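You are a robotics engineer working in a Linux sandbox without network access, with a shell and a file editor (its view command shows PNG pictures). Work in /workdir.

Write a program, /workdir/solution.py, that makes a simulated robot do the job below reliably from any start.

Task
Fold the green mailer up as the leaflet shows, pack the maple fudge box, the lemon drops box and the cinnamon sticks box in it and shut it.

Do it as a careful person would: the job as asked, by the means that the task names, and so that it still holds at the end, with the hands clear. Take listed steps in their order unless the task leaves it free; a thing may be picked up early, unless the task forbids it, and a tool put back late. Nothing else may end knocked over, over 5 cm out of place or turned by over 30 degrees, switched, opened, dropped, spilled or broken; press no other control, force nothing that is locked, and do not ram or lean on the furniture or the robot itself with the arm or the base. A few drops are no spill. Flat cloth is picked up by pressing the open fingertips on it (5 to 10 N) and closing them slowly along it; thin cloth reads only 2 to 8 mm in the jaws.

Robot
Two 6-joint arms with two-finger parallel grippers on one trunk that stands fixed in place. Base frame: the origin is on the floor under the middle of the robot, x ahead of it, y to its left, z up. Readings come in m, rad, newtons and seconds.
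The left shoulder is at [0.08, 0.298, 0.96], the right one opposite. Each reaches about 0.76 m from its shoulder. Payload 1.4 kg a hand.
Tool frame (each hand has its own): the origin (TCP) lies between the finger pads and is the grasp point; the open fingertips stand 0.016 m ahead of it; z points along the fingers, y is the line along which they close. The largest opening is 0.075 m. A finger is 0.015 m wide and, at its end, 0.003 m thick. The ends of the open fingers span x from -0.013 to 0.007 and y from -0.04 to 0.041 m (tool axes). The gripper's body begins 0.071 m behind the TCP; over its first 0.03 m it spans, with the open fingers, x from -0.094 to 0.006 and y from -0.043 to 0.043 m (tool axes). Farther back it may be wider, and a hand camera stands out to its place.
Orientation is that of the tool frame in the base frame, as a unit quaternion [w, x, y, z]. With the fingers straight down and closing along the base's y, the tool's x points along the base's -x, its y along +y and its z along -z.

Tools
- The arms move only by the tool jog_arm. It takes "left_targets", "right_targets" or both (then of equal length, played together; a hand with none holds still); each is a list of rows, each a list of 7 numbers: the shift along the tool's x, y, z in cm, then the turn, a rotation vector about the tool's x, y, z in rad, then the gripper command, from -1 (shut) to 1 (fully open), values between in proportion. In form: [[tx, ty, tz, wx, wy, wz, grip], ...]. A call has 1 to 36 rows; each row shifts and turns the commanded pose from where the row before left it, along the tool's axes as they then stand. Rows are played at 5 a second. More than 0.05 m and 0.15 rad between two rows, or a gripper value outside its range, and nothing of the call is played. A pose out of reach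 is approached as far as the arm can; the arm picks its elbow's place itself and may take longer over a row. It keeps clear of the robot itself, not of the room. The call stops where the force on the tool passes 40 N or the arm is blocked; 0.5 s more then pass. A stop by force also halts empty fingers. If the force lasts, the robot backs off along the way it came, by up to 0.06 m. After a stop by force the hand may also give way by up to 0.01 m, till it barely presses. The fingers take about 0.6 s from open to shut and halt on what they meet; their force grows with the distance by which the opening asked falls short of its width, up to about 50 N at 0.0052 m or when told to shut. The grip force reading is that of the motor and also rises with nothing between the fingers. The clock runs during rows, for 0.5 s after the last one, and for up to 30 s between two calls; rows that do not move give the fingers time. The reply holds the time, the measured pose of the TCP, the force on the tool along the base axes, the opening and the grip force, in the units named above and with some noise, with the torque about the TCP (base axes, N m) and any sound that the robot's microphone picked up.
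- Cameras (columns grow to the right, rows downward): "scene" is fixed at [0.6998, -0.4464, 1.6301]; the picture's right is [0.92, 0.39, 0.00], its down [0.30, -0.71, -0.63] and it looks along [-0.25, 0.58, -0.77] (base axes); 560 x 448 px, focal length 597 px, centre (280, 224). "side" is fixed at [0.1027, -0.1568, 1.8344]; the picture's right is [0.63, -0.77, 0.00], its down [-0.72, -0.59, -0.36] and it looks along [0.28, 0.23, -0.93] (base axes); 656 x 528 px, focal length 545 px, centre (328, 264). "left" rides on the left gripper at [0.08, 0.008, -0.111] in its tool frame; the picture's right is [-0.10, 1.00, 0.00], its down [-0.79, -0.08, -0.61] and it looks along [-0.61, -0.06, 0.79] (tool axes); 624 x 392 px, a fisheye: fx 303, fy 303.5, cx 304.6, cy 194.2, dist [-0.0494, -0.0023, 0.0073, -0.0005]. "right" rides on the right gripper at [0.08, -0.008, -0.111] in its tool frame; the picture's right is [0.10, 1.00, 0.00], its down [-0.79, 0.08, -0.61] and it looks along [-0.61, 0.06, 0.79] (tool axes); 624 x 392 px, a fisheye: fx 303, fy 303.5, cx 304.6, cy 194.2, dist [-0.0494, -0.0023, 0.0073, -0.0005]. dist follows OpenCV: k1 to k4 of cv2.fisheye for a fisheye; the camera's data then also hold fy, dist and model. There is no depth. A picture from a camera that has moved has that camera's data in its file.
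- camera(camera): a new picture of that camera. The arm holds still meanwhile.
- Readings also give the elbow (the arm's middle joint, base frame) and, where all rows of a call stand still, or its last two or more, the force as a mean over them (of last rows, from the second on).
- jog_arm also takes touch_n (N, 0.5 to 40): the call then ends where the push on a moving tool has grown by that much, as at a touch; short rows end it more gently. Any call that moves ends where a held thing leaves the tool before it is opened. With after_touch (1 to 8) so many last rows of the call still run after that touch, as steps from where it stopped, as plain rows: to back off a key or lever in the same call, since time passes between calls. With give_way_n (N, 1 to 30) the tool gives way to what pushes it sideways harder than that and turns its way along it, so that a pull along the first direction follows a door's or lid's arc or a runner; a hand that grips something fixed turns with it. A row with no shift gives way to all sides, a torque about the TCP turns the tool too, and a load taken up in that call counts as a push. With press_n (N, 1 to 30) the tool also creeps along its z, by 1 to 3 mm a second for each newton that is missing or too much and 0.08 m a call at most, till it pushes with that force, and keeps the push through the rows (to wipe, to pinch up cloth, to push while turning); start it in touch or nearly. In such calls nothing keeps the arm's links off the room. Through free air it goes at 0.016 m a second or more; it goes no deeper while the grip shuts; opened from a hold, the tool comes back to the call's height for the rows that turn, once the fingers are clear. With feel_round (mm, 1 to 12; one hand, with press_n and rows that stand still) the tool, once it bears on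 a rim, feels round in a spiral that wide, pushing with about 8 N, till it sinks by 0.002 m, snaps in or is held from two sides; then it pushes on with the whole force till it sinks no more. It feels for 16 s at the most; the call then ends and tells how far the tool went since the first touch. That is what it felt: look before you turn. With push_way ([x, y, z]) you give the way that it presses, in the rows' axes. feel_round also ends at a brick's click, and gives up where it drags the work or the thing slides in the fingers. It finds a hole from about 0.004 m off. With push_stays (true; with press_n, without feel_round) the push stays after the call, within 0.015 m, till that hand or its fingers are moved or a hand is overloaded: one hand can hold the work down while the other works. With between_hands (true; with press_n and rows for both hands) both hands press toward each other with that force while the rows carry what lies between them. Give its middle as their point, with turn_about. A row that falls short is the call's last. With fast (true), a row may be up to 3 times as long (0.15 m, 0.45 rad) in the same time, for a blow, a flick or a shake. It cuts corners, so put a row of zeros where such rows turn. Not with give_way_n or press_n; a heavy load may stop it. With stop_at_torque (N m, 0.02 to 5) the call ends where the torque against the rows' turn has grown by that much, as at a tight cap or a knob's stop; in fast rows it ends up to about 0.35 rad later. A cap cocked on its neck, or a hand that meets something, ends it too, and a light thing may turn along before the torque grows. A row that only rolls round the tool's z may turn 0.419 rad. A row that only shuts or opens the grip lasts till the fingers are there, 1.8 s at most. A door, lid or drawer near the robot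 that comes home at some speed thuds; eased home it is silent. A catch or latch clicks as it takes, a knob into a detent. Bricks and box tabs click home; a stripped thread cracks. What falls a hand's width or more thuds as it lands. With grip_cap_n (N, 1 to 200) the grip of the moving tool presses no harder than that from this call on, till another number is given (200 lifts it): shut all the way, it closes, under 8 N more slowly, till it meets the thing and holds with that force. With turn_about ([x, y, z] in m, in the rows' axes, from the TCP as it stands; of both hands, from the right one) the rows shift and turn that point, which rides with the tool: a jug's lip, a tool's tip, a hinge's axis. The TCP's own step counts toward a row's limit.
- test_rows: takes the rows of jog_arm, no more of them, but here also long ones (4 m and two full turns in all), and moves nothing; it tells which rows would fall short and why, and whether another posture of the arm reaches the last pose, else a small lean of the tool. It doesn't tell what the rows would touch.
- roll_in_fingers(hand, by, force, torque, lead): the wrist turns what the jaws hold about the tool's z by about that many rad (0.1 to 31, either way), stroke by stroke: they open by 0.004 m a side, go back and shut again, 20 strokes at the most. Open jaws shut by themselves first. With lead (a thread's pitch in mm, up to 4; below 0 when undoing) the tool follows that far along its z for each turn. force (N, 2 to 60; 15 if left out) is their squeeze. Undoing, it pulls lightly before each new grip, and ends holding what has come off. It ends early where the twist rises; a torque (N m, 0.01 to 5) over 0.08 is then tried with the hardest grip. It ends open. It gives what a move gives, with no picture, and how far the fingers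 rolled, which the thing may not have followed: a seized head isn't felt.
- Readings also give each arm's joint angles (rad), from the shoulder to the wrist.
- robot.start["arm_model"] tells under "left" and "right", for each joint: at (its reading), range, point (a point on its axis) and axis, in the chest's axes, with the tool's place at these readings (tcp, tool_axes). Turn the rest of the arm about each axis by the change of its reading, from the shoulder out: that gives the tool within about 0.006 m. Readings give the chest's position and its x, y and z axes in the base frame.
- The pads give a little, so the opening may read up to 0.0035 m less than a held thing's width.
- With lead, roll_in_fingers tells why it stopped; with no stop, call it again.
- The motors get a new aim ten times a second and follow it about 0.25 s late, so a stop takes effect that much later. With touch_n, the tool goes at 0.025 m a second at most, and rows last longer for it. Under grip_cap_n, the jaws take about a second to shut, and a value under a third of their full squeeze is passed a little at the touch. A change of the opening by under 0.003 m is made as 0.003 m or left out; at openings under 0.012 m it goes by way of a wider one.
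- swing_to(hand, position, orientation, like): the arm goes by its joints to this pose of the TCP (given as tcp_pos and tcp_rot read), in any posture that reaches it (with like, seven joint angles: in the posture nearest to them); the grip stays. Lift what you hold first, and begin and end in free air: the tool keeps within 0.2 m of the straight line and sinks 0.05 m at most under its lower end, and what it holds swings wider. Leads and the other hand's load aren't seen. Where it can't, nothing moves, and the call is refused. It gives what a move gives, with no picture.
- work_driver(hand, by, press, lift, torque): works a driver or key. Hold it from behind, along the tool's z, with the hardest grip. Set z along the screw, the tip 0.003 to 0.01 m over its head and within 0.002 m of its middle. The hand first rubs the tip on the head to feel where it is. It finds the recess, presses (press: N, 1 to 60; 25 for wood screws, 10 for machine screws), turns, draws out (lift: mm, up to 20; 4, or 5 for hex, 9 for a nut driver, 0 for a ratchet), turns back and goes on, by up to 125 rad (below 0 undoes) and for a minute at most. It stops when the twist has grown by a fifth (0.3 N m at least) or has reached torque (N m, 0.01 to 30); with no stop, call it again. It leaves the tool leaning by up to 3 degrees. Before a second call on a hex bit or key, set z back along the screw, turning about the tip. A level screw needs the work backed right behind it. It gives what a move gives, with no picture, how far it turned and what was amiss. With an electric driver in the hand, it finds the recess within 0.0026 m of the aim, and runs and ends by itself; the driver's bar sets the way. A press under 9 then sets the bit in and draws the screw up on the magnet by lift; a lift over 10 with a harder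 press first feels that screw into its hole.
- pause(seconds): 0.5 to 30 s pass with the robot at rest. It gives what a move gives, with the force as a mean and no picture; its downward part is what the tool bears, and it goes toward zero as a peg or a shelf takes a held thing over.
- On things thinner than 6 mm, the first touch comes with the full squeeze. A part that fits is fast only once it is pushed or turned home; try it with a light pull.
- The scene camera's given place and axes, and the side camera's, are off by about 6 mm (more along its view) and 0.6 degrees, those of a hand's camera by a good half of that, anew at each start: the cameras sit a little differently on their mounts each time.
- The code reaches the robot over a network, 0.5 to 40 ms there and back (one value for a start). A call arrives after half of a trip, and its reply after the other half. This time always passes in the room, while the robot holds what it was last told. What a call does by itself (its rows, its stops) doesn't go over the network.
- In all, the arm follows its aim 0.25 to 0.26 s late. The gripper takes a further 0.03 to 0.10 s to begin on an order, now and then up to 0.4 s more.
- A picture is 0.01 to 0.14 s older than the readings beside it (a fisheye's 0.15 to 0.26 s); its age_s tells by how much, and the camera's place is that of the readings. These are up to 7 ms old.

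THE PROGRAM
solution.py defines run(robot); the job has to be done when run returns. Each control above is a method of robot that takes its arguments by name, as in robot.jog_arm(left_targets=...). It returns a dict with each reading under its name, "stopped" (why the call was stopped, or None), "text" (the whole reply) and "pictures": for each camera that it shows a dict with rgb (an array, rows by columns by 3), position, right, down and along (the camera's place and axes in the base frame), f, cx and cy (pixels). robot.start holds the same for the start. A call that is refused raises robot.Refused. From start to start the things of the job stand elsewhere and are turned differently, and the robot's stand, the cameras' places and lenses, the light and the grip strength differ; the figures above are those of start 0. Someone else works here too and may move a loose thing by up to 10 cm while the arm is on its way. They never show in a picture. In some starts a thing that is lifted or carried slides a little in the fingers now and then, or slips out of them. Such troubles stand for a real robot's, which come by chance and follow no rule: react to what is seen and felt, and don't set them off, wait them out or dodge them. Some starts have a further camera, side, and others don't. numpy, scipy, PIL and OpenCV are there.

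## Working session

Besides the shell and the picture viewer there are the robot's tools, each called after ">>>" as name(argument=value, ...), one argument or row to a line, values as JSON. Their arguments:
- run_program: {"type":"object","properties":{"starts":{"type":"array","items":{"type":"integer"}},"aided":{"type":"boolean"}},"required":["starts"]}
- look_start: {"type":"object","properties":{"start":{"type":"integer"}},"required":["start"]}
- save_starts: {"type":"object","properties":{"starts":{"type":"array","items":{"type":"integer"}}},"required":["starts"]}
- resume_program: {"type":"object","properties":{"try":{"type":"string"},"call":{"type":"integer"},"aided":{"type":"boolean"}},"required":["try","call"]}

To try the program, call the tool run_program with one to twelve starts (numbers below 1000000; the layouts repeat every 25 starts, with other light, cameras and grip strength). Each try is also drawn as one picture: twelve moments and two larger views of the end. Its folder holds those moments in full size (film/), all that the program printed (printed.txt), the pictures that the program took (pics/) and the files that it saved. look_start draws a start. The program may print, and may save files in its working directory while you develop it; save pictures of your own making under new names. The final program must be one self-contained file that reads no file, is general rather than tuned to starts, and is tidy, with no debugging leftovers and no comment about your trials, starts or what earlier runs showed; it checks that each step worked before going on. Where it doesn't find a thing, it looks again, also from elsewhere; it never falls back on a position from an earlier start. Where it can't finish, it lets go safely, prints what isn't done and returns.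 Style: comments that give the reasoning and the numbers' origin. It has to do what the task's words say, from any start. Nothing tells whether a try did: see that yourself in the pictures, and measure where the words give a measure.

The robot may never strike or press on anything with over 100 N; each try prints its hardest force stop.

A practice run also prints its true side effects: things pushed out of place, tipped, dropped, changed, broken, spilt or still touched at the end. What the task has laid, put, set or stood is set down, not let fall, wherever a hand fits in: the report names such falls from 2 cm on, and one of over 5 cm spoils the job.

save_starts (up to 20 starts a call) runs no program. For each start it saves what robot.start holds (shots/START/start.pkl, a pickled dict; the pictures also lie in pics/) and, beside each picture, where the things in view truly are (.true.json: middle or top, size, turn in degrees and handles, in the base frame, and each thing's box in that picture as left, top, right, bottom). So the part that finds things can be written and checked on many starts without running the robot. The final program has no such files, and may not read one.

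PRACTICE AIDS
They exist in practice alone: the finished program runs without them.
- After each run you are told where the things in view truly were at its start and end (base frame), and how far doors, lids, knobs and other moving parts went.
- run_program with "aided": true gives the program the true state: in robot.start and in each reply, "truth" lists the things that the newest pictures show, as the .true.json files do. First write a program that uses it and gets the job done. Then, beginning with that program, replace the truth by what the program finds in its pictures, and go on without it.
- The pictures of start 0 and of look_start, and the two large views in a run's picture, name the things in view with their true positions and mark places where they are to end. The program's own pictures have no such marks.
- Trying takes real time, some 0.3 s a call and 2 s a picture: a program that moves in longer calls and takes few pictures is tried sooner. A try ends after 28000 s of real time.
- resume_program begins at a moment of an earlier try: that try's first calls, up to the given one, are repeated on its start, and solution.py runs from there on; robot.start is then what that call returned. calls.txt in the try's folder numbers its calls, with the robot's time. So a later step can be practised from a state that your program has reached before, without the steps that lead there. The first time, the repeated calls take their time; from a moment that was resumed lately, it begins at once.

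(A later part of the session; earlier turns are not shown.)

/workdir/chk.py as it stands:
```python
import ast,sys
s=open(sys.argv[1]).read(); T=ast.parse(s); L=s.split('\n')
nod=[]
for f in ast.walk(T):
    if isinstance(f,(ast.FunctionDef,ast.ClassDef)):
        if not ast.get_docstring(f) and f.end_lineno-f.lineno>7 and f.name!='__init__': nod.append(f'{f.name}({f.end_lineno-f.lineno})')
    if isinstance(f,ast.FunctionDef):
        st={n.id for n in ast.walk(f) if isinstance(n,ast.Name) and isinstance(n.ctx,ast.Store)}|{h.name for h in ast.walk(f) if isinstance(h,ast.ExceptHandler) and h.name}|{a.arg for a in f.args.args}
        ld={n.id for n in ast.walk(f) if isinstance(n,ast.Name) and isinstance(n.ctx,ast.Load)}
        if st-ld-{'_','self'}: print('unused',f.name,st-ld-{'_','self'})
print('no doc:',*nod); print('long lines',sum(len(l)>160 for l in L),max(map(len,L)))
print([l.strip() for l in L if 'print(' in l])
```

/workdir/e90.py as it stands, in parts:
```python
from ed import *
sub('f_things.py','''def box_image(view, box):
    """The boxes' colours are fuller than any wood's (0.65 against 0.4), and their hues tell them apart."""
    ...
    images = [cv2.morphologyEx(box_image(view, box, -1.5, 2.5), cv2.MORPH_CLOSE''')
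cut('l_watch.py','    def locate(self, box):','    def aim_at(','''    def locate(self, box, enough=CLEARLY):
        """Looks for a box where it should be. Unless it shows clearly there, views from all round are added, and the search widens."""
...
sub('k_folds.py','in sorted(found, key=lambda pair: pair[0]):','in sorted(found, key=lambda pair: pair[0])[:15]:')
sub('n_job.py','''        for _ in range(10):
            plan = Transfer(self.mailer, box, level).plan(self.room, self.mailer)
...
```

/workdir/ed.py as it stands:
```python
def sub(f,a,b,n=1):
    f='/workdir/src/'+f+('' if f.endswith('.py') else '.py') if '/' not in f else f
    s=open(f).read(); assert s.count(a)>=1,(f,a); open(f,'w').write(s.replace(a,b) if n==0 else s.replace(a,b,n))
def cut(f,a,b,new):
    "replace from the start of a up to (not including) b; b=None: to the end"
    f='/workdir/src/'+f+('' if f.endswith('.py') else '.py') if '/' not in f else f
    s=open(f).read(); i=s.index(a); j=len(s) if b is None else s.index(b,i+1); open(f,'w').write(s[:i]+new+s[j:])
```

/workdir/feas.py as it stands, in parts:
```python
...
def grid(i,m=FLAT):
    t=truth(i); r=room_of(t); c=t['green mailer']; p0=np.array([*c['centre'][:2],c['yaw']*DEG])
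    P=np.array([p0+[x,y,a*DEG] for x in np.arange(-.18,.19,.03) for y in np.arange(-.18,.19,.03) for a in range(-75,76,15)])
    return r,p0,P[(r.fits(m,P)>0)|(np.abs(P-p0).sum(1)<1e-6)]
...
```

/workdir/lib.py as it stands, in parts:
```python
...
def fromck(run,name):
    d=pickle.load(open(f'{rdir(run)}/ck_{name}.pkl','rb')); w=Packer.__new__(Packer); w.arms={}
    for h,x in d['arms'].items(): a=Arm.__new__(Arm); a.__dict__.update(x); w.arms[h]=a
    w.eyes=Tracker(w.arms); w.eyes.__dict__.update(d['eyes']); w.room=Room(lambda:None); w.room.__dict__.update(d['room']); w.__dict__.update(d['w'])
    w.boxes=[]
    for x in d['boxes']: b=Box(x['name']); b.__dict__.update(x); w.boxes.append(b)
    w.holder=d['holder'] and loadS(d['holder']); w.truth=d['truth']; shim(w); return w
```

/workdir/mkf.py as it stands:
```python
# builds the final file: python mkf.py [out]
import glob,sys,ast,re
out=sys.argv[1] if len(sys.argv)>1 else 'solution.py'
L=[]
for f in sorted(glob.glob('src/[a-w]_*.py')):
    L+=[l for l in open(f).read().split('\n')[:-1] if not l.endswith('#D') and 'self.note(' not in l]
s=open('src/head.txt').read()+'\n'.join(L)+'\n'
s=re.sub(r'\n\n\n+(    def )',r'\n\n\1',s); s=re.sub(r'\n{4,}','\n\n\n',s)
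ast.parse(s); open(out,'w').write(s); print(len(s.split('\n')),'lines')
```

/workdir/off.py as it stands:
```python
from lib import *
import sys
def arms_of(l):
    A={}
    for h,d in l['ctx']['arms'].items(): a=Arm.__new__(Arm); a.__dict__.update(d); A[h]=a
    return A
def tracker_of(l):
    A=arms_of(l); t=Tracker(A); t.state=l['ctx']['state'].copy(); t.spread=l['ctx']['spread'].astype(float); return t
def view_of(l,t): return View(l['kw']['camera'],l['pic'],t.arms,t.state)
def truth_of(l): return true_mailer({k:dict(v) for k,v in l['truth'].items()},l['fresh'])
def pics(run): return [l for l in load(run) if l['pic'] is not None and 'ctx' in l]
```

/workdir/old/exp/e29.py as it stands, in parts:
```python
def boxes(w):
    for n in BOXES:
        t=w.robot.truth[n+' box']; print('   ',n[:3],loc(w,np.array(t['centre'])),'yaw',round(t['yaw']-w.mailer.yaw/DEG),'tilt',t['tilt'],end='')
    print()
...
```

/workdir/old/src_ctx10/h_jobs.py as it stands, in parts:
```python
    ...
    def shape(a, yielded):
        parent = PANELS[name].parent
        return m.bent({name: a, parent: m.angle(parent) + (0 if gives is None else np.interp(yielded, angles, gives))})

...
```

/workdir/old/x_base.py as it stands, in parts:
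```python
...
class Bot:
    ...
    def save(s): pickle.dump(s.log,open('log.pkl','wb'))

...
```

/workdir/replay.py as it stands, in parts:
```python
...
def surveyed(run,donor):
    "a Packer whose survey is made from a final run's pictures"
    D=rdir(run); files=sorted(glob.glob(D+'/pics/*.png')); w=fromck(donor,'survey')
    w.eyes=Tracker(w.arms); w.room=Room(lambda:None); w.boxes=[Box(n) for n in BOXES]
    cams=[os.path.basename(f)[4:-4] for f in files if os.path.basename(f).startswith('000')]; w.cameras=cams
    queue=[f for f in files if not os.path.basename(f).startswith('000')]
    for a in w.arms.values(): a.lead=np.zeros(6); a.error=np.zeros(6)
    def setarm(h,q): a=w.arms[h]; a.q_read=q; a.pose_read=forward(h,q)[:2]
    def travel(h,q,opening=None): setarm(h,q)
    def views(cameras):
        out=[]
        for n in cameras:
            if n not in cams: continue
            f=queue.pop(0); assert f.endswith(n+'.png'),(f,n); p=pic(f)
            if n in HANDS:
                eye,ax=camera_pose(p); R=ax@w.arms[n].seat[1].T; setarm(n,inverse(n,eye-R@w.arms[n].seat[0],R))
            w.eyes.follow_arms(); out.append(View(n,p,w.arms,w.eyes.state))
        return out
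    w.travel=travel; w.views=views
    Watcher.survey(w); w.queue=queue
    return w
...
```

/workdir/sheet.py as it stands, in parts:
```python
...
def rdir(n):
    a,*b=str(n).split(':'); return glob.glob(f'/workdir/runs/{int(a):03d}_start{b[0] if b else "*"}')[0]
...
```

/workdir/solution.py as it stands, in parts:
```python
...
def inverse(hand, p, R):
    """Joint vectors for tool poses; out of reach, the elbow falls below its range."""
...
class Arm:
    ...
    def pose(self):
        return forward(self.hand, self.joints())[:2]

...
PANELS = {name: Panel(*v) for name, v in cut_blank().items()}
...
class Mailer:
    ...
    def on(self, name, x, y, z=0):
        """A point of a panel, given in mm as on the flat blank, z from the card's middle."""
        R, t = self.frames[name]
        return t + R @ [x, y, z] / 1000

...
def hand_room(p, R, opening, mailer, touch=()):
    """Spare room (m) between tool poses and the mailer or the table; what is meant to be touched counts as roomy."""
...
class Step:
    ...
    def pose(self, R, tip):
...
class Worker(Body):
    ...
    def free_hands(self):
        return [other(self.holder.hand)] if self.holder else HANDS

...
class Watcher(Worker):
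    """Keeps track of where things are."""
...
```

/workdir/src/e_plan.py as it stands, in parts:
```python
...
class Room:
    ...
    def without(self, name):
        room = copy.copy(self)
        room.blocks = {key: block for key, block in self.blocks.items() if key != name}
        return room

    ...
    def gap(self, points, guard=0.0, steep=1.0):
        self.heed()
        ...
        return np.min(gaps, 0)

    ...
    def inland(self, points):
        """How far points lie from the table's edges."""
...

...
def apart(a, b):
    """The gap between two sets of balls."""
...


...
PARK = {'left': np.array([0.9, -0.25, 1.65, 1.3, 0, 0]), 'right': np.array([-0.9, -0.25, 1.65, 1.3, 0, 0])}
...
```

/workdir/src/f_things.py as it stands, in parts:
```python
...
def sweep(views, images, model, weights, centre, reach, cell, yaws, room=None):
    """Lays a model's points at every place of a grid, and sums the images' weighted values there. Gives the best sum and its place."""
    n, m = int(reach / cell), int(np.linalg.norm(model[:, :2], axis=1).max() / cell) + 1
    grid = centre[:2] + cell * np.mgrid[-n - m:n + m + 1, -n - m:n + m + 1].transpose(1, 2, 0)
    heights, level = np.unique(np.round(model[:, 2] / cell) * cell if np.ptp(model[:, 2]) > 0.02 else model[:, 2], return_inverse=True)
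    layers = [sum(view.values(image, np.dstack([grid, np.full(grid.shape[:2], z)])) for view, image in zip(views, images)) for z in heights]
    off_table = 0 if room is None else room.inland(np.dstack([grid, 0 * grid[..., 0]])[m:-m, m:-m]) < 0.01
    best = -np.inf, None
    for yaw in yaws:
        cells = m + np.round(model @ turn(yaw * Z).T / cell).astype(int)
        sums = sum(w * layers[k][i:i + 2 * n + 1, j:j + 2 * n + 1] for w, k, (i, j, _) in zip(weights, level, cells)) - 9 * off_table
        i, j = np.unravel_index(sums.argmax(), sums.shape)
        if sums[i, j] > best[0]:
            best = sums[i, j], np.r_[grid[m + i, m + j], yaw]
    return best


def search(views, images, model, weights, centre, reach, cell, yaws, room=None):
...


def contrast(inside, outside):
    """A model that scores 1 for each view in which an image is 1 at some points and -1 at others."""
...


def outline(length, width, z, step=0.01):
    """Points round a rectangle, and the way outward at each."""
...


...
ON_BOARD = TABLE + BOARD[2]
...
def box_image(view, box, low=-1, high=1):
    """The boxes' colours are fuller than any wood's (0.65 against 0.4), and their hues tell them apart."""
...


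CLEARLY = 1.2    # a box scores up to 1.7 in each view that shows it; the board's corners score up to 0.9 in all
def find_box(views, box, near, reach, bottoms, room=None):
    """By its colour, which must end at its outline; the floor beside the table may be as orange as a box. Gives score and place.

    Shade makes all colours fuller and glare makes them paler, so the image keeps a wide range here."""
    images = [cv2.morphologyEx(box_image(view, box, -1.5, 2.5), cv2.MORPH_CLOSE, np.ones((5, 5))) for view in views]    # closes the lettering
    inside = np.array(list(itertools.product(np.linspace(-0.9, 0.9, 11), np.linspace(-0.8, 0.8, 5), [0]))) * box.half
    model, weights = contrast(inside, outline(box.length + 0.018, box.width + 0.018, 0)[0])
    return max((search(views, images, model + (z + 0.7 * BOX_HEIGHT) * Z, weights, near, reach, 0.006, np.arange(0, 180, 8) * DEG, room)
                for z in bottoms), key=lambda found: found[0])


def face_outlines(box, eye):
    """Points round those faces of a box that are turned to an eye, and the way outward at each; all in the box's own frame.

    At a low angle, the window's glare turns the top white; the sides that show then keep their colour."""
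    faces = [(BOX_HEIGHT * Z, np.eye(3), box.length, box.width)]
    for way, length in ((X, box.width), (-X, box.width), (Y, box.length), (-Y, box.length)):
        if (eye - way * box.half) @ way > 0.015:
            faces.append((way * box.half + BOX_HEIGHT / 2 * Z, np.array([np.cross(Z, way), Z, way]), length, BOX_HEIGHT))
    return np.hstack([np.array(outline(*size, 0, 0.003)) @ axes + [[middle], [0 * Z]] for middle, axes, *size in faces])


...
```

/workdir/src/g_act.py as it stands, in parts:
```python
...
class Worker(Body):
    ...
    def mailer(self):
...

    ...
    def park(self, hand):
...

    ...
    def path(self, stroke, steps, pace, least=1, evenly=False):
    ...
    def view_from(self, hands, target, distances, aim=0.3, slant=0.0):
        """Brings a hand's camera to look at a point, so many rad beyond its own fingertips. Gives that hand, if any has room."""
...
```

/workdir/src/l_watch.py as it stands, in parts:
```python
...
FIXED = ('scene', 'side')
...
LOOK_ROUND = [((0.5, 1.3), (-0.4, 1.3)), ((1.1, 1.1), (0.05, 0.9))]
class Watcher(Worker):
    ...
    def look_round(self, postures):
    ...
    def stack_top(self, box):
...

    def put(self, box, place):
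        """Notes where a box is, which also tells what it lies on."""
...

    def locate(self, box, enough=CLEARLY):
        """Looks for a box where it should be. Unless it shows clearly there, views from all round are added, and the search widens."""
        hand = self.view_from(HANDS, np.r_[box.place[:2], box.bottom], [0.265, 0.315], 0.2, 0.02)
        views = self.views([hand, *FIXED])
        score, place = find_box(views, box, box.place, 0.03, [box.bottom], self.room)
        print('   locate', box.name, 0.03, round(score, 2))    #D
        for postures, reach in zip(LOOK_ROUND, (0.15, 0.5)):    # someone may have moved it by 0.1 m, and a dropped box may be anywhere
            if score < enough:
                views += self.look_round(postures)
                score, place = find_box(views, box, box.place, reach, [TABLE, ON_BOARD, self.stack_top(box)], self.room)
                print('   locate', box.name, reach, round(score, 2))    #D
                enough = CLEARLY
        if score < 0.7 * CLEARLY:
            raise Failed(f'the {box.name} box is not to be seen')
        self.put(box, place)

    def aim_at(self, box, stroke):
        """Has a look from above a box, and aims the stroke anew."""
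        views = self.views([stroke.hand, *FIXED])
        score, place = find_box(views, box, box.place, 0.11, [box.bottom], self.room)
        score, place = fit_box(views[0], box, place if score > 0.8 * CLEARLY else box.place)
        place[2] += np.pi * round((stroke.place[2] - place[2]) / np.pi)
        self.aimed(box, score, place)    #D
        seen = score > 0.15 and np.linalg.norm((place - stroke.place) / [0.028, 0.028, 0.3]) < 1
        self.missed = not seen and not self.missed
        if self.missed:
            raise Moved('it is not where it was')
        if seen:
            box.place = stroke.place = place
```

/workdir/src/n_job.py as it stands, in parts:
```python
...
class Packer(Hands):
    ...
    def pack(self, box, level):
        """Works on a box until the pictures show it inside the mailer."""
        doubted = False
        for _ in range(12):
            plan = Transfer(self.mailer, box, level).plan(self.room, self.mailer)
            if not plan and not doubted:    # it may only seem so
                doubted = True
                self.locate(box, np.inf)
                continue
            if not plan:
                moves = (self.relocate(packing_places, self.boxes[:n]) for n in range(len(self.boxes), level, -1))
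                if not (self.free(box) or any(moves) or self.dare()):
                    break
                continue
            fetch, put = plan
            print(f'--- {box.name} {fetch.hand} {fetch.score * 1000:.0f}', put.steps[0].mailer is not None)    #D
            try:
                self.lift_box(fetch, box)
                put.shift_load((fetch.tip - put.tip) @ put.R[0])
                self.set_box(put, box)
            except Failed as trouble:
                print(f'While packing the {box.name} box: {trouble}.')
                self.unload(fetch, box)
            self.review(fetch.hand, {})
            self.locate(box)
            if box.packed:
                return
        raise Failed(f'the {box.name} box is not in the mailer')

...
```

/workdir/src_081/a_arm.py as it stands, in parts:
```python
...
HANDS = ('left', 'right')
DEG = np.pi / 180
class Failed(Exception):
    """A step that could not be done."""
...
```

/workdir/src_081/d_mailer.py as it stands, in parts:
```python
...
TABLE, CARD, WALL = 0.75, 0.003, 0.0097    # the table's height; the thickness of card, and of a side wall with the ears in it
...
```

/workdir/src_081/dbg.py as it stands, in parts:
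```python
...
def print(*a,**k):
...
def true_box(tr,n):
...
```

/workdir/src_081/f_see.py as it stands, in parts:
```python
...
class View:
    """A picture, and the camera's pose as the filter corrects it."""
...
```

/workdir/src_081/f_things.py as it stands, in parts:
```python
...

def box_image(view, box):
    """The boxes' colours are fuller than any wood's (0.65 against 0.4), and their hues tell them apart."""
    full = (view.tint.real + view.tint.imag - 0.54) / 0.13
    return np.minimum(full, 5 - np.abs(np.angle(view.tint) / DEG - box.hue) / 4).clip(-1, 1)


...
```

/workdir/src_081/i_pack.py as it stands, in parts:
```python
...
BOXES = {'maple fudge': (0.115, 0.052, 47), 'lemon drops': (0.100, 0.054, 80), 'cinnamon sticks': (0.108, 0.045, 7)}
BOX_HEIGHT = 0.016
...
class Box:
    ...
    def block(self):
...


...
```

```bash
cd /workdir; cp src_081/f_things.py src/f_things.py; cat > e91.py <<'E'
from ed import *
sub('f_things.py','''def box_image(view, box):
    """The boxes' colours are fuller than any wood's (0.65 against 0.4), and their hues tell them apart."""
    full = (view.tint.real + view.tint.imag - 0.54) / 0.13
''','''def box_image(view, box, shade=False):
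    """The boxes' colours are fuller than any wood's (0.65 against 0.4; in the shade, 0.9 against 0.6), and their hues tell them apart."""
    full = (view.tint.real + view.tint.imag - (0.75 if shade else 0.54)) / 0.13
''')
cut('f_things.py','    images = [cv2.morphologyEx(box_image','def face_outlines','''    def images(shade):    # with the lettering closed
        return [cv2.morphologyEx(box_image(view, box, shade), cv2.MORPH_CLOSE, np.ones((5, 5))) for view in views]
    inside = np.array(list(itertools.product(np.linspace(-0.9, 0.9, 11), np.linspace(-0.8, 0.8, 5), [0]))) * box.half
    model, weights = contrast(inside, outline(box.length + 0.018, box.width + 0.018, 0)[0])
    return max((search(views, images(shade), model + (z + 0.7 * BOX_HEIGHT) * Z, weights, near, reach, 0.006, np.arange(0, 180, 8) * DEG, room)
                for z in bottoms for shade in {False, z == TABLE}), key=lambda found: found[0])


''')
cut('l_watch.py','    def locate(self, box,','    def aim_at(','''    def locate(self, box, doubt=False):
        """Looks for a box where it should be. Unless it shows clearly there, more views are added, and the search widens.

        A box scores up to 1 in each view. In glare, the board's corners may score 0.25 in each, and more than the box in some."""
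        def close(distance):
            hand = self.view_from(HANDS, np.r_[box.place[:2], box.bottom], [distance, distance + 0.05], 0.2, 0.02)
            return hand, self.views([hand])
        hand, views = close(0.265)
        score, place = find_box(views + self.views(FIXED), box, box.place, 0.03, [box.bottom], self.room)
        print('   locate', box.name, 0.03, round(score, 2))    #D
        bottoms = [TABLE, ON_BOARD, self.stack_top(box)]
        if score < 0.8 or doubt:    # someone may have moved it by 0.1 m
            views += close(0.325)[1]
            for hand in HANDS:    # out of the fixed cameras' way
                self.park(hand)
            views += self.views(FIXED)
            score, place = find_box(views, box, box.place, 0.15, bottoms, self.room)
            print('   locate', box.name, 0.15, round(score, 2))    #D
        if score < 0.8:
            score, place = find_box(views + self.look_round(LOOK_ROUND[0]), box, box.place, 0.5, bottoms, self.room)
            print('   locate', box.name, 0.5, round(score, 2))    #D
        if score < 0.5:
            raise Failed(f'the {box.name} box is not to be seen')
        self.put(box, place)

''')
sub('l_watch.py','''            hand = self.view_from(HANDS, np.r_[box.place[:2], box.bottom], [distance, distance + 0.05], 0.2, 0.02)
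            return hand, self.views([hand])
        hand, views = close(0.265)''','''            return self.views([self.view_from(HANDS, np.r_[box.place[:2], box.bottom], [distance, distance + 0.05], 0.2, 0.02)])
        views = close(0.265)''')
sub('l_watch.py','close(0.325)[1]','close(0.325)')
sub('l_watch.py','place if score > 0.8 * CLEARLY else box.place','place if score > 0.7 else box.place')
sub('n_job.py','self.locate(box, np.inf)','self.locate(box, True)')
E
python e91.py; cat > t99.py <<'E'
from replay import *
def at(run,w,nums):
    w.queue[:]=[f for f in sorted(glob.glob(rdir(run)+'/pics/*.png')) if int(os.path.basename(f)[:3]) in nums]
    for h in HANDS: w.travel(h,PARK[h])
    return w.views([os.path.basename(f)[4:-4] for f in list(w.queue)])
w=surveyed('81:116','79:141'); box=w.boxes[0]; w.put(box,np.array([0.53,0.35,-97*DEG])); B=[TABLE,ON_BOARD,w.stack_top(box)]
for nums in ((932,933,934),(932,937,938,939),(918,919,920)):
    V=at('81:116',w,nums); print(nums,[find_box(V,box,box.place,0.15,[z],w.room) for z in B])
w=surveyed('81:117','77:67'); box=w.boxes[0]
for nums in ((743,748),(743,748,20,21)):
    V=at('81:117',w,nums); print(nums,[find_box(V,box,box.place,0.15,[z],w.room) for z in B])
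E
OMP_NUM_THREADS=1 python t99.py
```

```text
survey 2.99 [np.float64(1.7), np.float64(2.4), np.float64(3.25)]
(932, 933, 934) [(np.float64(0.562918660287081), array([0.526, 0.448, 1.571])), (np.float64(0.39723339035358435), array([0.524, 0.438, 1.501])), (np.float64(0.42633508694520816), array([0.682, 0.322, 2.478]))]
(932, 937, 938, 939) [(np.float64(0.9011494758026442), array([0.482, 0.316, 1.466])), (np.float64(0.8387575715067284), array([0.484, 0.312, 1.466])), (np.float64(0.7995721322212492), array([0.486, 0.314, 1.326]))]
(918, 919, 920) [(np.float64(1.501775926699122), array([0.556, 0.272, 1.431])), (np.float64(1.3885941142350007), array([0.554, 0.278, 1.466])), (np.float64(1.4507407314611962), array([0.556, 0.272, 1.431]))]
survey 2.27 [np.float64(1.85), np.float64(2.52), np.float64(3.68)]
(743, 748) [(np.float64(0.9134916983339842), array([0.6226, -0.04731, 2.409])), (np.float64(0.8979023977717533), array([0.6146, -0.04731, 2.374])), (np.float64(0.9146587453212174), array([0.6206, -0.04731, 2.409]))]
(743, 748, 20, 21) [(np.float64(1.2215316339382567), array([0.5806, -0.07731, 2.409])), (np.float64(1.3835568510174185), array([0.5746, -0.08931, 2.374])), (np.float64(1.254731870296469), array([0.5726, -0.08531, 2.374]))]
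```

```bash
cd /workdir; cat > e92.py <<'E'
from ed import *
sub('f_things.py','''    off_table = 0 if room is None else room.inland(np.dstack([grid, 0 * grid[..., 0]])[m:-m, m:-m]) < 0.01
''','''    middles = np.dstack([grid, np.full(grid.shape[:2], ON_BOARD)])[m:-m, m:-m]
    barred = 0 if room is None else (room.inland(middles) < 0.01) | (room.gap(middles) < 0.012)    # off the table, or in something else
''')
sub('f_things.py','- 9 * off_table','- 9 * barred')
sub('f_things.py','''    return max((search(views, images(shade)''','''    room = room and room.without(box.name).without('board')
    return max((search(views, images(shade)''')
E
python e92.py; OMP_NUM_THREADS=1 python t99.py; cat > t100.py <<'E'
from off import *
import glob
runs=[d for d in sorted(glob.glob('runs/07[6-9]_*'))][int(sys.argv[1])::2]
for d in runs:
    run=d[5:8]+':'+d.split('start')[1]
    try: P=pics(run); w=fromck(run,'calib')
    except Exception as e: continue
    k=0
    while k<len(P):
        l=P[k]; info=l['ctx']['info']
        if not(info and 'box' in info and l['kw']['camera'] in HANDS and 'look_round' not in l['ctx']['by']): k+=1; continue
        G=[l]; k+=1
        while k<len(P) and P[k]['kw']['camera'] not in HANDS and P[k]['n']==G[-1]['n']+1: G.append(P[k]); k+=1
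        name=info['box']
        if name.startswith('cinn'): continue
        t=tracker_of(l); V=[view_of(x,t) for x in G]; off=(t.mailer.place-truth_of(G[-1]).place)*[1,1,0]
        for n in BOXES:
            b=true_box(G[-1]['truth'],n); b.place=b.place+off; w.room.blocks[n]=b.block()
            if np.linalg.norm(b.place[:2]-t.mailer.place[:2])<0.05: del w.room.blocks[n]
        b=true_box(G[-1]['truth'],name); z=TABLE if b.bottom<TABLE+0.001 else b.bottom
        s,p=find_box(V,b,b.place+off,0.03,[z],w.room)
        if s>1.0: continue
        e0=np.linalg.norm((p-b.place-off)[:2])
        # with the survey's unhidden fixed views, where the box has not moved since
        S=[x for x in P if 'survey' in x['ctx']['by'] and x['kw']['camera'] in FIXED][:2]
        still=np.linalg.norm(true_box(S[0]['truth'],name).place[:2]-b.place[:2])<0.004
        V2=[V[0],V[0]]+([View(x['kw']['camera'],x['pic'],arms_of(x),t.state) for x in S] if still else V[1:])
        s2,p2=find_box(V2,b,b.place+off,0.15,[TABLE,ON_BOARD,TABLE+CARD],w.room)
        e=np.linalg.norm((p2-b.place-off)[:2]); a=abs(((p2[2]-b.place[2])/DEG+90)%180-90)
        print(run,l['n'],name[:5],round((b.bottom-TABLE)*1000),f'{s:.2f} e{e0*1000:.0f} | {still} {s2:.2f} e{e*1000:.0f} a{a:.0f}',flush=True)
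E
export OMP_NUM_THREADS=1; timeout 400 python t100.py 0 > o1.txt 2>&1 & timeout 400 python t100.py 1 > o2.txt 2>&1; wait; cat o1.txt o2.txt | sort -k5,5n
```

```text
survey 2.99 [np.float64(1.7), np.float64(2.4), np.float64(3.25)]
(932, 933, 934) [(np.float64(0.562918660287081), array([0.526, 0.448, 1.571])), (np.float64(0.39723339035358435), array([0.524, 0.438, 1.501])), (np.float64(0.42633508694520816), array([0.682, 0.322, 2.478]))]
(932, 937, 938, 939) [(np.float64(0.9011494758026442), array([0.482, 0.316, 1.466])), (np.float64(0.8387575715067284), array([0.484, 0.312, 1.466])), (np.float64(0.7995721322212492), array([0.486, 0.314, 1.326]))]
(918, 919, 920) [(np.float64(1.501775926699122), array([0.556, 0.272, 1.431])), (np.float64(1.3885941142350007), array([0.554, 0.278, 1.466])), (np.float64(1.4507407314611962), array([0.556, 0.272, 1.431]))]
survey 2.27 [np.float64(1.85), np.float64(2.52), np.float64(3.68)]
(743, 748) [(np.float64(0.6593612746518263), array([0.5746, -0.09931, 2.374])), (np.float64(0.6575298761833084), array([0.5846, -0.08331, 2.374])), (np.float64(0.6626095573778782), array([0.5726, -0.09931, 2.374]))]
(743, 748, 20, 21) [(np.float64(1.2215316339382567), array([0.5806, -0.07731, 2.409])), (np.float64(1.3835568510174185), array([0.5746, -0.08931, 2.374])), (np.float64(1.254731870296469), array([0.5726, -0.08531, 2.374]))]
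076:75 799 lemon 16 0.30 e26 | True 1.85 e6 a3
077:94 904 maple 16 0.31 e16 | True 1.68 e2 a1
077:94 899 maple 16 0.32 e4 | True 1.61 e4 a1
078:100 730 lemon 16 0.33 e22 | True 2.07 e4 a1
078:100 735 lemon 16 0.39 e34 | True 2.25 e4 a1
078:101 899 lemon 16 0.43 e23 | True 0.87 e15 a1
078:101 894 lemon 16 0.47 e4 | True 0.78 e16 a1
077:94 926 lemon 16 0.48 e18 | True 1.64 e2 a1
078:100 725 maple 16 0.51 e4 | True 2.21 e3 a1
077:86 805 lemon 16 0.53 e3 | True 1.27 e4 a0
079:109 745 maple 16 0.53 e39 | True 1.12 e41 a4
077:94 1015 lemon 16 0.57 e6 | True 2.02 e6 a1
077:86 800 lemon 16 0.58 e7 | True 1.43 e6 a0
079:132 832 maple 16 0.59 e6 | True 2.07 e0 a1
076:75 794 maple 16 0.61 e16 | True 1.80 e3 a3
076:75 804 lemon 16 0.64 e6 | True 1.94 e4 a1
076:95 756 maple 16 0.64 e26 | True 1.35 e4 a3
076:95 761 lemon 16 0.66 e4 | True 0.99 e6 a3
079:109 750 lemon 16 0.71 e12 | True 1.51 e6 a0
076:99 718 maple 16 0.75 e8 | True 1.27 e7 a3
076:92 800 maple 0 0.77 e28 | False 1.31 e3 a0
078:101 1001 lemon 16 0.78 e10 | True 0.83 e10 a1
078:101 1006 lemon 16 0.81 e10 | True 0.87 e10 a3
078:101 941 maple 16 0.82 e6 | True 1.04 e48 a1
077:79 801 maple 16 0.83 e4 | True 1.90 e2 a2
079:109 813 lemon 16 0.83 e10 | True 1.55 e9 a0
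077:84 812 maple 16 0.85 e10 | True 2.40 e13 a2
079:104 785 maple 16 0.88 e4 | True 1.66 e3 a2
078:101 884 maple 16 0.90 e6 | True 0.64 e154 a11
078:105 722 maple 16 0.90 e4 | True 2.53 e4 a1
077:88 897 maple 16 0.92 e10 | True 1.50 e10 a1
077:96 804 maple 16 0.92 e8 | True 2.45 e8 a1
077:86 795 maple 16 0.93 e4 | True 1.57 e2 a2
076:99 760 maple 16 0.94 e11 | True 1.63 e8 a1
076:95 863 lemon 16 0.97 e10 | True 1.18 e10 a3
079:127 947 maple 3 0.97 e6 | False 1.95 e6 a0
077:77 1019 maple 3 1.00 e4 | False 2.00 e4 a1
079:127 1001 lemon 19 1.00 e4 | False 2.00 e9 a0
```

```bash
cd /workdir; python - <<'E'
from PIL import Image,ImageDraw
import glob,os
D='runs/081_start120/pics/'
print(' '.join(os.path.basename(f)[:-4] for f in sorted(glob.glob(D+'*.png')) if 600<=int(os.path.basename(f).split('_')[0])<=920))
L=[('633_scene',(190,90,400,260)),('717_scene',(190,90,400,260)),('869_scene',(190,90,400,260)),('911_right',None),('919_side',(170,150,420,350)),('929_side',(170,150,420,350)),('936_left',None),('938_side',(170,200,420,400)),('947_left',None)]
o=Image.new('RGB',(1560,1200))
for k,(f,b) in enumerate(L):
    i=Image.open(D+f+'.png').convert('RGB'); i=(i.crop(b) if b else i).resize((520,400),Image.LANCZOS).point(lambda v:int(255*(v/255)**0.6)); ImageDraw.Draw(i).text((3,3),f,fill=(255,255,0)); o.paste(i,(k%3*520,k//3*400))
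o.save('v/s.png')
E
```

```text
607_scene 608_side 610_left 613_left 616_left 622_left 633_scene 634_side 636_left 639_left 649_right 680_scene 681_side 683_right 686_right 690_right 717_scene 718_side 720_right 723_right 869_scene 870_side 872_right 875_right 908_scene 909_side 911_right 917_right 918_scene 919_side
```

View /workdir/v/s.png

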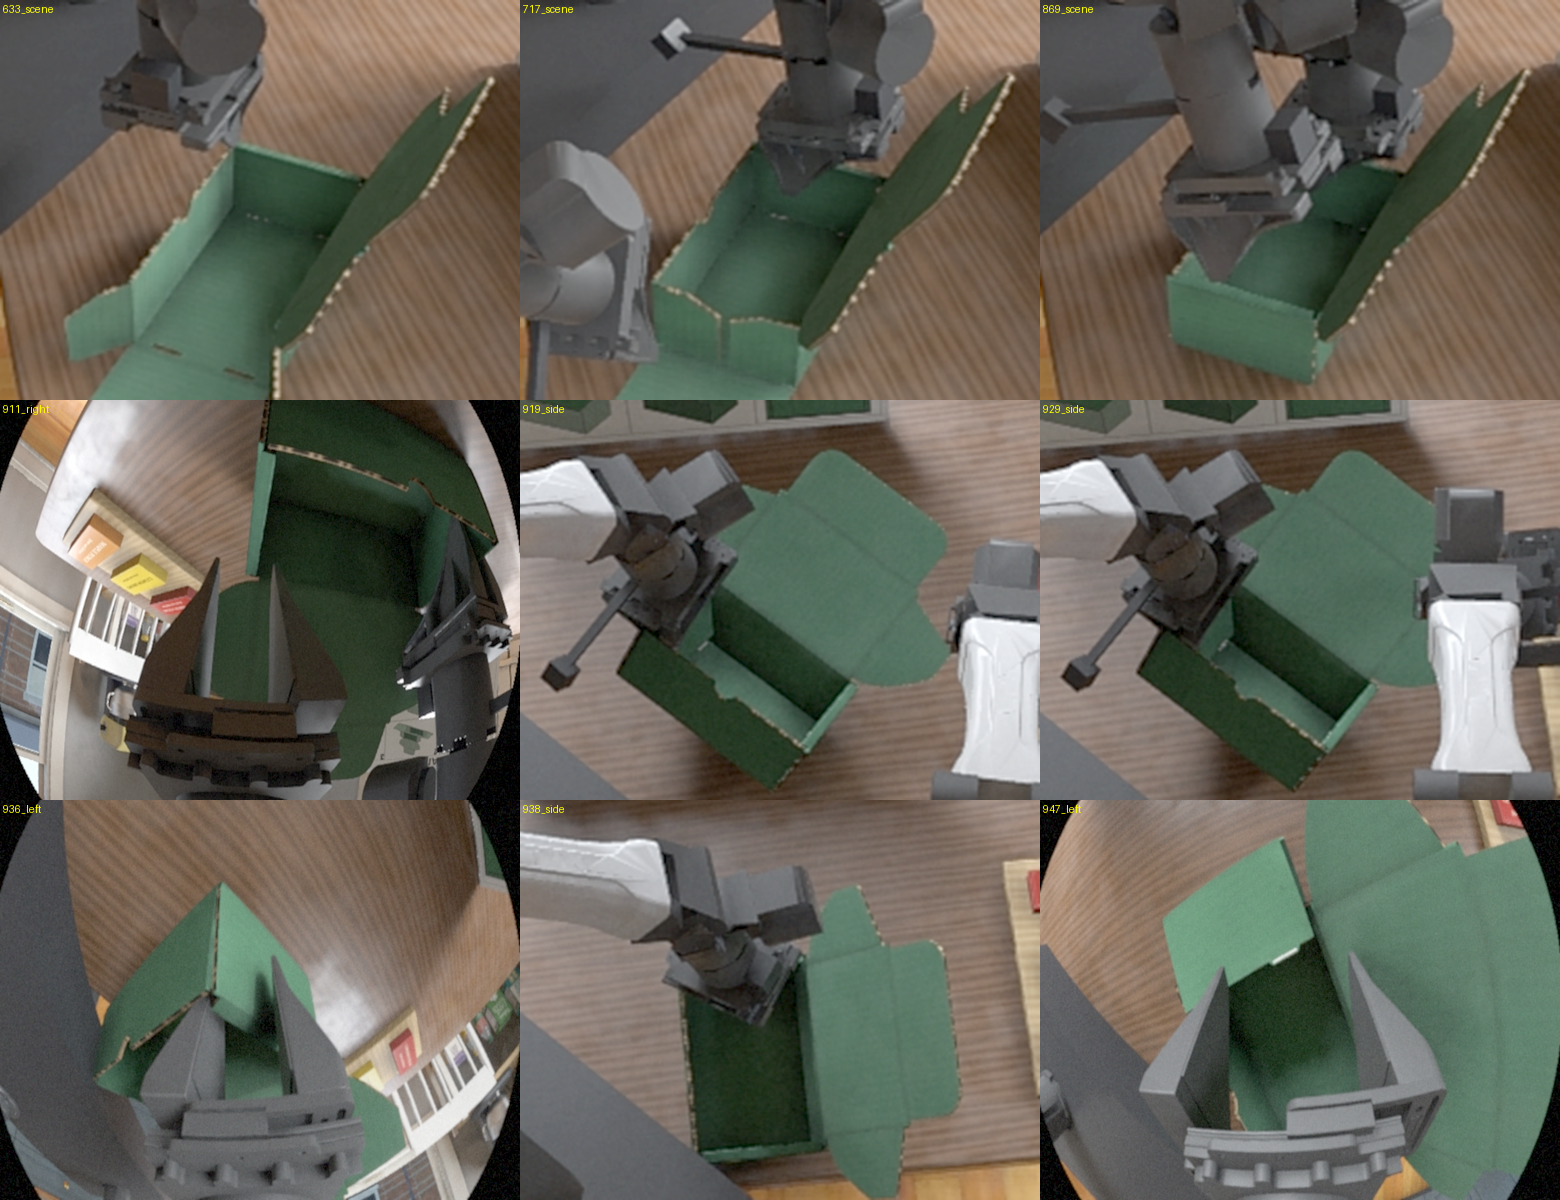

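```bash
cd /workdir; cat > t101.py <<'E'
from off import *
import time
def rig(run,ck):
    w=fromck(run,ck); w.cameras=['left','right','scene','side']; w.stopped=None; w.missed=False
    def play(paths,**o):
        for h,p in paths.items():
            a=w.arms[h]; a.q_read=inverse(h,p[-1][0],p[-1][1])-a.error; a.lead=np.zeros(6); a.wanted=p[-1][:2]; a.opening=a.width=p[-1][2]
        return True
    w.play=play; return w
for run in sys.argv[1:]:
    for ck in ('A5','A9','B2','C','D2'):
        try: w=rig(run,ck)
        except Exception as e: print(run,ck,'none'); continue
        out=[]
        for main,aim in (('lid',0.2),('back',0.45),('front',0.05),('floor',0.2)):
            target=np.mean([w.mailer.on(n,*1000*PANELS[n].middle) for n in (main,main,'floor')],0); t=time.time()
            h=w.view_from(w.free_hands(),target,[0.25,0.3],aim,0.01); t=time.time()-t
            if h:
                p,R=w.arms[h].pose(); r=[round(1000*hand_room(p[None],R[None],o,w.mailer)[0]) for o in (0.075,0.037,0)]
                w.travel(h,PARK[h],0.0)
            out.append(f'{h} {h and r} {t:.1f}s')
        print(run,ck,out,flush=True)
    w=rig(run,'C'); P=[l for l in pics(run) if l['ctx']['info'] and l['ctx']['info'].get('box')=='maple fudge'][:3]; t=tracker_of(P[0]); V={l['kw']['camera']:view_of(l,t) for l in P}
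    hand=[v for k,v in V.items() if k in HANDS]
    w.views=lambda cams:[hand[0] if c in HANDS else V[c] for c in cams if c]
    for doubt in (False,True): Watcher.locate(w,w.boxes[0],doubt); print(w.boxes[0].place,w.boxes[0].bottom)
E
export OMP_NUM_THREADS=1; timeout 250 python t101.py 77:88 77:77 > o1.txt 2>&1 & timeout 250 python t101.py 79:141 78:101 > o2.txt 2>&1; wait; cat o1.txt o2.txt; python mkf.py; python chk.py solution.py; python lint.py solution.py; diff final_081.py solution.py
```

```text
77:88 A5 ['left [37, 50, 61] 0.6s', 'left [22, 25, 27] 0.5s', 'left [74, 74, 74] 0.5s', 'left [18, 18, 18] 0.5s']
77:88 A9 ['left [23, 37, 43] 0.4s', 'left [14, 27, 39] 0.6s', 'left [32, 33, 33] 0.5s', 'left [16, 16, 16] 0.6s']
77:88 B2 ['right [113, 114, 114] 0.4s', 'right [19, 25, 36] 0.4s', 'right [43, 45, 45] 0.4s', 'right [53, 56, 56] 0.4s']
77:88 C ['left [19, 35, 39] 0.8s', 'left [26, 32, 37] 0.9s', 'left [25, 25, 25] 1.1s', 'left [17, 18, 18] 0.9s']
77:88 D2 ['left [13, 19, 27] 0.4s', 'left [14, 18, 28] 0.6s', 'left [32, 32, 32] 0.5s', 'left [31, 31, 31] 0.5s']
   locate maple fudge 0.03 1.1
[0.4645 -0.1445 2.304] 0.766
   locate maple fudge 0.03 1.1
   locate maple fudge 0.15 1.9
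[0.4605 -0.1425 2.374] 0.766
77:77 A5 ['left [122, 125, 131] 0.4s', 'left [38, 56, 68] 0.5s', 'left [55, 56, 56] 0.5s', 'left [23, 23, 23] 0.6s']
77:77 A9 ['left [19, 29, 51] 0.4s', 'left [17, 32, 43] 0.4s', 'left [35, 37, 37] 0.5s', 'left [24, 28, 28] 0.4s']
77:77 B2 ['right [62, 83, 83] 0.4s', 'right [36, 41, 81] 0.5s', 'right [35, 35, 35] 0.4s', 'right [48, 51, 51] 0.5s']
77:77 C ['right [27, 36, 43] 0.8s', 'left [23, 46, 60] 1.0s', 'left [81, 81, 81] 1.0s', 'left [38, 38, 38] 1.0s']
77:77 D2 ['left [18, 41, 54] 0.4s', 'left [17, 20, 27] 0.5s', 'left [14, 22, 22] 0.6s', 'left [33, 51, 64] 0.4s']
   locate maple fudge 0.03 1.02
[0.4382 -0.08899 2.409] 0.766
   locate maple fudge 0.03 1.02
   locate maple fudge 0.15 2.07
[0.4382 -0.08699 2.374] 0.766
79:141 A5 ['left [91, 102, 112] 0.5s', 'left [22, 26, 29] 0.5s', 'left [76, 76, 76] 0.6s', 'left [20, 20, 20] 0.5s']
79:141 A9 ['left [41, 55, 66] 0.4s', 'left [33, 33, 46] 0.6s', 'left [70, 70, 70] 0.5s', 'left [26, 28, 28] 0.6s']
79:141 B2 ['right [113, 114, 114] 0.4s', 'right [37, 43, 83] 0.4s', 'right [78, 80, 80] 0.4s', 'right [51, 54, 54] 0.4s']
79:141 C ['left [45, 58, 64] 0.7s', 'left [27, 33, 39] 1.1s', 'left [26, 26, 26] 1.2s', 'left [36, 36, 36] 1.0s']
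79:141 D2 ['left [15, 17, 26] 0.5s', 'left [14, 22, 23] 0.5s', 'left [19, 31, 32] 0.5s', 'left [16, 25, 28] 0.5s']
   locate maple fudge 0.03 1.08
[0.5446 -0.05463 2.304] 0.766
   locate maple fudge 0.03 1.08
   locate maple fudge 0.15 1.8
[0.5486 -0.05863 2.409] 0.766
78:101 A5 ['left [48, 57, 66] 0.4s', 'left [35, 35, 49] 0.5s', 'left [76, 76, 76] 0.4s', 'left [14, 15, 15] 0.6s']
78:101 A9 ['left [42, 56, 70] 0.4s', 'left [34, 34, 48] 0.4s', 'left [75, 75, 75] 0.4s', 'left [28, 28, 28] 0.4s']
78:101 B2 ['right [113, 114, 114] 0.4s', 'right [37, 43, 83] 0.5s', 'right [78, 80, 80] 0.4s', 'right [52, 54, 54] 0.4s']
78:101 C ['left [53, 65, 76] 0.9s', 'left [25, 35, 46] 1.2s', 'left [44, 44, 44] 1.2s', 'left [34, 35, 35] 1.2s']
78:101 D2 ['left [15, 21, 32] 0.4s', 'left [17, 17, 27] 0.5s', 'left [16, 26, 26] 0.4s', 'left [31, 49, 64] 0.4s']
   locate maple fudge 0.03 0.28
   locate maple fudge 0.15 0.87
[0.5449 -0.1351 2.339] 0.766
   locate maple fudge 0.03 0.92
   locate maple fudge 0.15 0.87
[0.5449 -0.1351 2.339] 0.766
2984 lines
no doc: cut_blank(18) rim_samples(13) Box(8) run(12) call(9) gap(9) pose(14) spare(8) project(9) rays(8) look_round(8) release(8) go(10)
long lines 0 159
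["print(f'While taking the camera round: {trouble}.')", "print(f'While putting the {box.name} box back: {trouble}.')", "print(f'While moving the mailer: {trouble}.')", "print(f'While looking: {trouble}.')", "print(f'While folding the {fold.name}: {trouble}.')", "print(f'While drawing the {box.name} box clear: {trouble}.')", "print(f'While packing the {box.name} box: {trouble}.')", "print(f'While taking the hands away: {trouble}.')", "print('The mailer is folded, packed and shut.')", 'print(f\'Stopped, since {trouble}. Not done: {", ".join(name for name, _ in steps)}.\')']
unknown self attrs {'chance'}
unused globals ['Panel', 'run']
unused methods []
unused attrs []
812c812
< def route(room, hand, start, goal, opening, mailer, rest, load=None):
---
> def route(room, hand, start, goal, openings, mailer, rest, load=None):
820c820,822
<         gaps = [room.clearance(hand, q, opening, rest, mailer), hand_room(p, R, opening, mailer)]
---
>         gaps = [room.clearance(hand, q, max(openings), rest, mailer), hand_room(p, R, max(openings), mailer)]
>         if np.ptp(openings) > 0.02:    # the jaws open or shut on the way
>             gaps.append(hand_room(p, R, min(openings), mailer))
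1296c1298,1299
<     off_table = 0 if room is None else room.inland(np.dstack([grid, 0 * grid[..., 0]])[m:-m, m:-m]) < 0.01
---
>     middles = np.dstack([grid, np.full(grid.shape[:2], ON_BOARD)])[m:-m, m:-m]
>     barred = 0 if room is None else (room.inland(middles) < 0.01) | (room.gap(middles) < 0.012)    # off the table, or in something else
1300c1303
<         sums = sum(w * layers[k][i:i + 2 * n + 1, j:j + 2 * n + 1] for w, k, (i, j, _) in zip(weights, level, cells)) - 9 * off_table
---
>         sums = sum(w * layers[k][i:i + 2 * n + 1, j:j + 2 * n + 1] for w, k, (i, j, _) in zip(weights, level, cells)) - 9 * barred
1379,1381c1382,1384
< def box_image(view, box):
<     """The boxes' colours are fuller than any wood's (0.65 against 0.4), and their hues tell them apart."""
<     full = (view.tint.real + view.tint.imag - 0.54) / 0.13
---
> def box_image(view, box, shade=False):
>     """The boxes' colours are fuller than any wood's (0.65 against 0.4; in the shade, 0.9 against 0.6), and their hues tell them apart."""
>     full = (view.tint.real + view.tint.imag - (0.75 if shade else 0.54)) / 0.13
1387c1390,1391
<     images = [cv2.morphologyEx(box_image(view, box), cv2.MORPH_CLOSE, np.ones((5, 5))) for view in views]    # closes the lettering
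---
>     def images(shade):    # with the lettering closed
>         return [cv2.morphologyEx(box_image(view, box, shade), cv2.MORPH_CLOSE, np.ones((5, 5))) for view in views]
1390,1391c1394,1396
<     return max((search(views, images, model + (z + 0.7 * BOX_HEIGHT) * Z, weights, near, reach, 0.006, np.arange(0, 180, 8) * DEG, room)
<                 for z in bottoms), key=lambda found: found[0])
---
>     room = room and room.without(box.name).without('board')
>     return max((search(views, images(shade), model + (z + 0.7 * BOX_HEIGHT) * Z, weights, near, reach, 0.006, np.arange(0, 180, 8) * DEG, room)
>                 for z in bottoms for shade in {False, z == TABLE}), key=lambda found: found[0])
1465c1470
<             way = route(self.room, hand, inverse(hand, *arm.wanted), q, max(opening, arm.width), self.mailer, self.bulk(other(hand)), arm.carried)
---
>             way = route(self.room, hand, inverse(hand, *arm.wanted), q, (opening, arm.width), self.mailer, self.bulk(other(hand)), arm.carried)
1551c1556,1557
<         step, strokes = Step(target, FULL_OPEN, self.mailer), []
---
>         # no card may stand between the fingers either, for they may shut as the hand goes on
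>         steps, strokes = [Step(target, opening, self.mailer) for opening in (FULL_OPEN, FULL_OPEN / 2, 0)], []
1553,1554c1559,1560
<             effort = 0.0005 * np.abs(inverse(hand, *step.pose(options, tips)) - self.arms[hand].q_read).sum(1)
<             job = Job([step], options, tips, effort + slant * (1 + (options @ sight)[:, 2]))
---
>             effort = 0.0005 * np.abs(inverse(hand, *steps[0].pose(options, tips)) - self.arms[hand].q_read).sum(1)
>             job = Job(steps, options, tips, effort + slant * (1 + (options @ sight)[:, 2]))
2139c2145
<     for price, place in sorted(found, key=lambda pair: pair[0]):
---
>     for price, place in sorted(found, key=lambda pair: pair[0])[:15]:
2356,2357c2362,2363
<             if not best.matches and not result:
<                 best = self.eyes.askew().fit(views)
---
>             if not best.matches and (k > 1 or not result):
>                 best = max(best, self.eyes.askew().fit(views), key=lambda fit: fit.score)
2374,2385c2380,2397
<     def locate(self, box):
<         """Looks for a box where it should be, then as far round as it may have been moved, then all over the table."""
<         for reach in (0.03, 0.15, 0.5):
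<             if reach > 0.2:
<                 views = self.look_round(LOOK_ROUND[0])
<             else:
<                 hand = self.view_from(HANDS, np.r_[box.place[:2], box.bottom], [0.25 + reach / 2, 0.3 + reach / 2], 0.2, 0.02)
<                 views = self.views([hand, *FIXED])
<             score, place = find_box(views, box, box.place, reach, [box.bottom] if reach < 0.1 else [TABLE, ON_BOARD, self.stack_top(box)], self.room)
<             if score > 0.5:
<                 break
<         else:
---
>     def locate(self, box, doubt=False):
>         """Looks for a box where it should be. Unless it shows clearly there, more views are added, and the search widens.
> 
>         A box scores up to 1 in each view. In glare, the board's corners may score 0.25 in each, and more than the box in some."""
>         def close(distance):
>             return self.views([self.view_from(HANDS, np.r_[box.place[:2], box.bottom], [distance, distance + 0.05], 0.2, 0.02)])
>         views = close(0.265)
>         score, place = find_box(views + self.views(FIXED), box, box.place, 0.03, [box.bottom], self.room)
>         bottoms = [TABLE, ON_BOARD, self.stack_top(box)]
>         if score < 0.8 or doubt:    # someone may have moved it by 0.1 m
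>             views += close(0.325)
>             for hand in HANDS:    # out of the fixed cameras' way
>                 self.park(hand)
>             views += self.views(FIXED)
>             score, place = find_box(views, box, box.place, 0.15, bottoms, self.room)
>         if score < 0.8:
>             score, place = find_box(views + self.look_round(LOOK_ROUND[0]), box, box.place, 0.5, bottoms, self.room)
>         if score < 0.5:
2393c2405
<         score, place = fit_box(views[0], box, place if score > 0.55 else box.place)
---
>         score, place = fit_box(views[0], box, place if score > 0.7 else box.place)
2909c2921,2922
<         for _ in range(10):
---
>         doubted = False
>         for _ in range(12):
2910a2924,2927
>             if not plan and not doubted:    # it may only seem so
>                 doubted = True
>                 self.locate(box, True)
>                 continue
```

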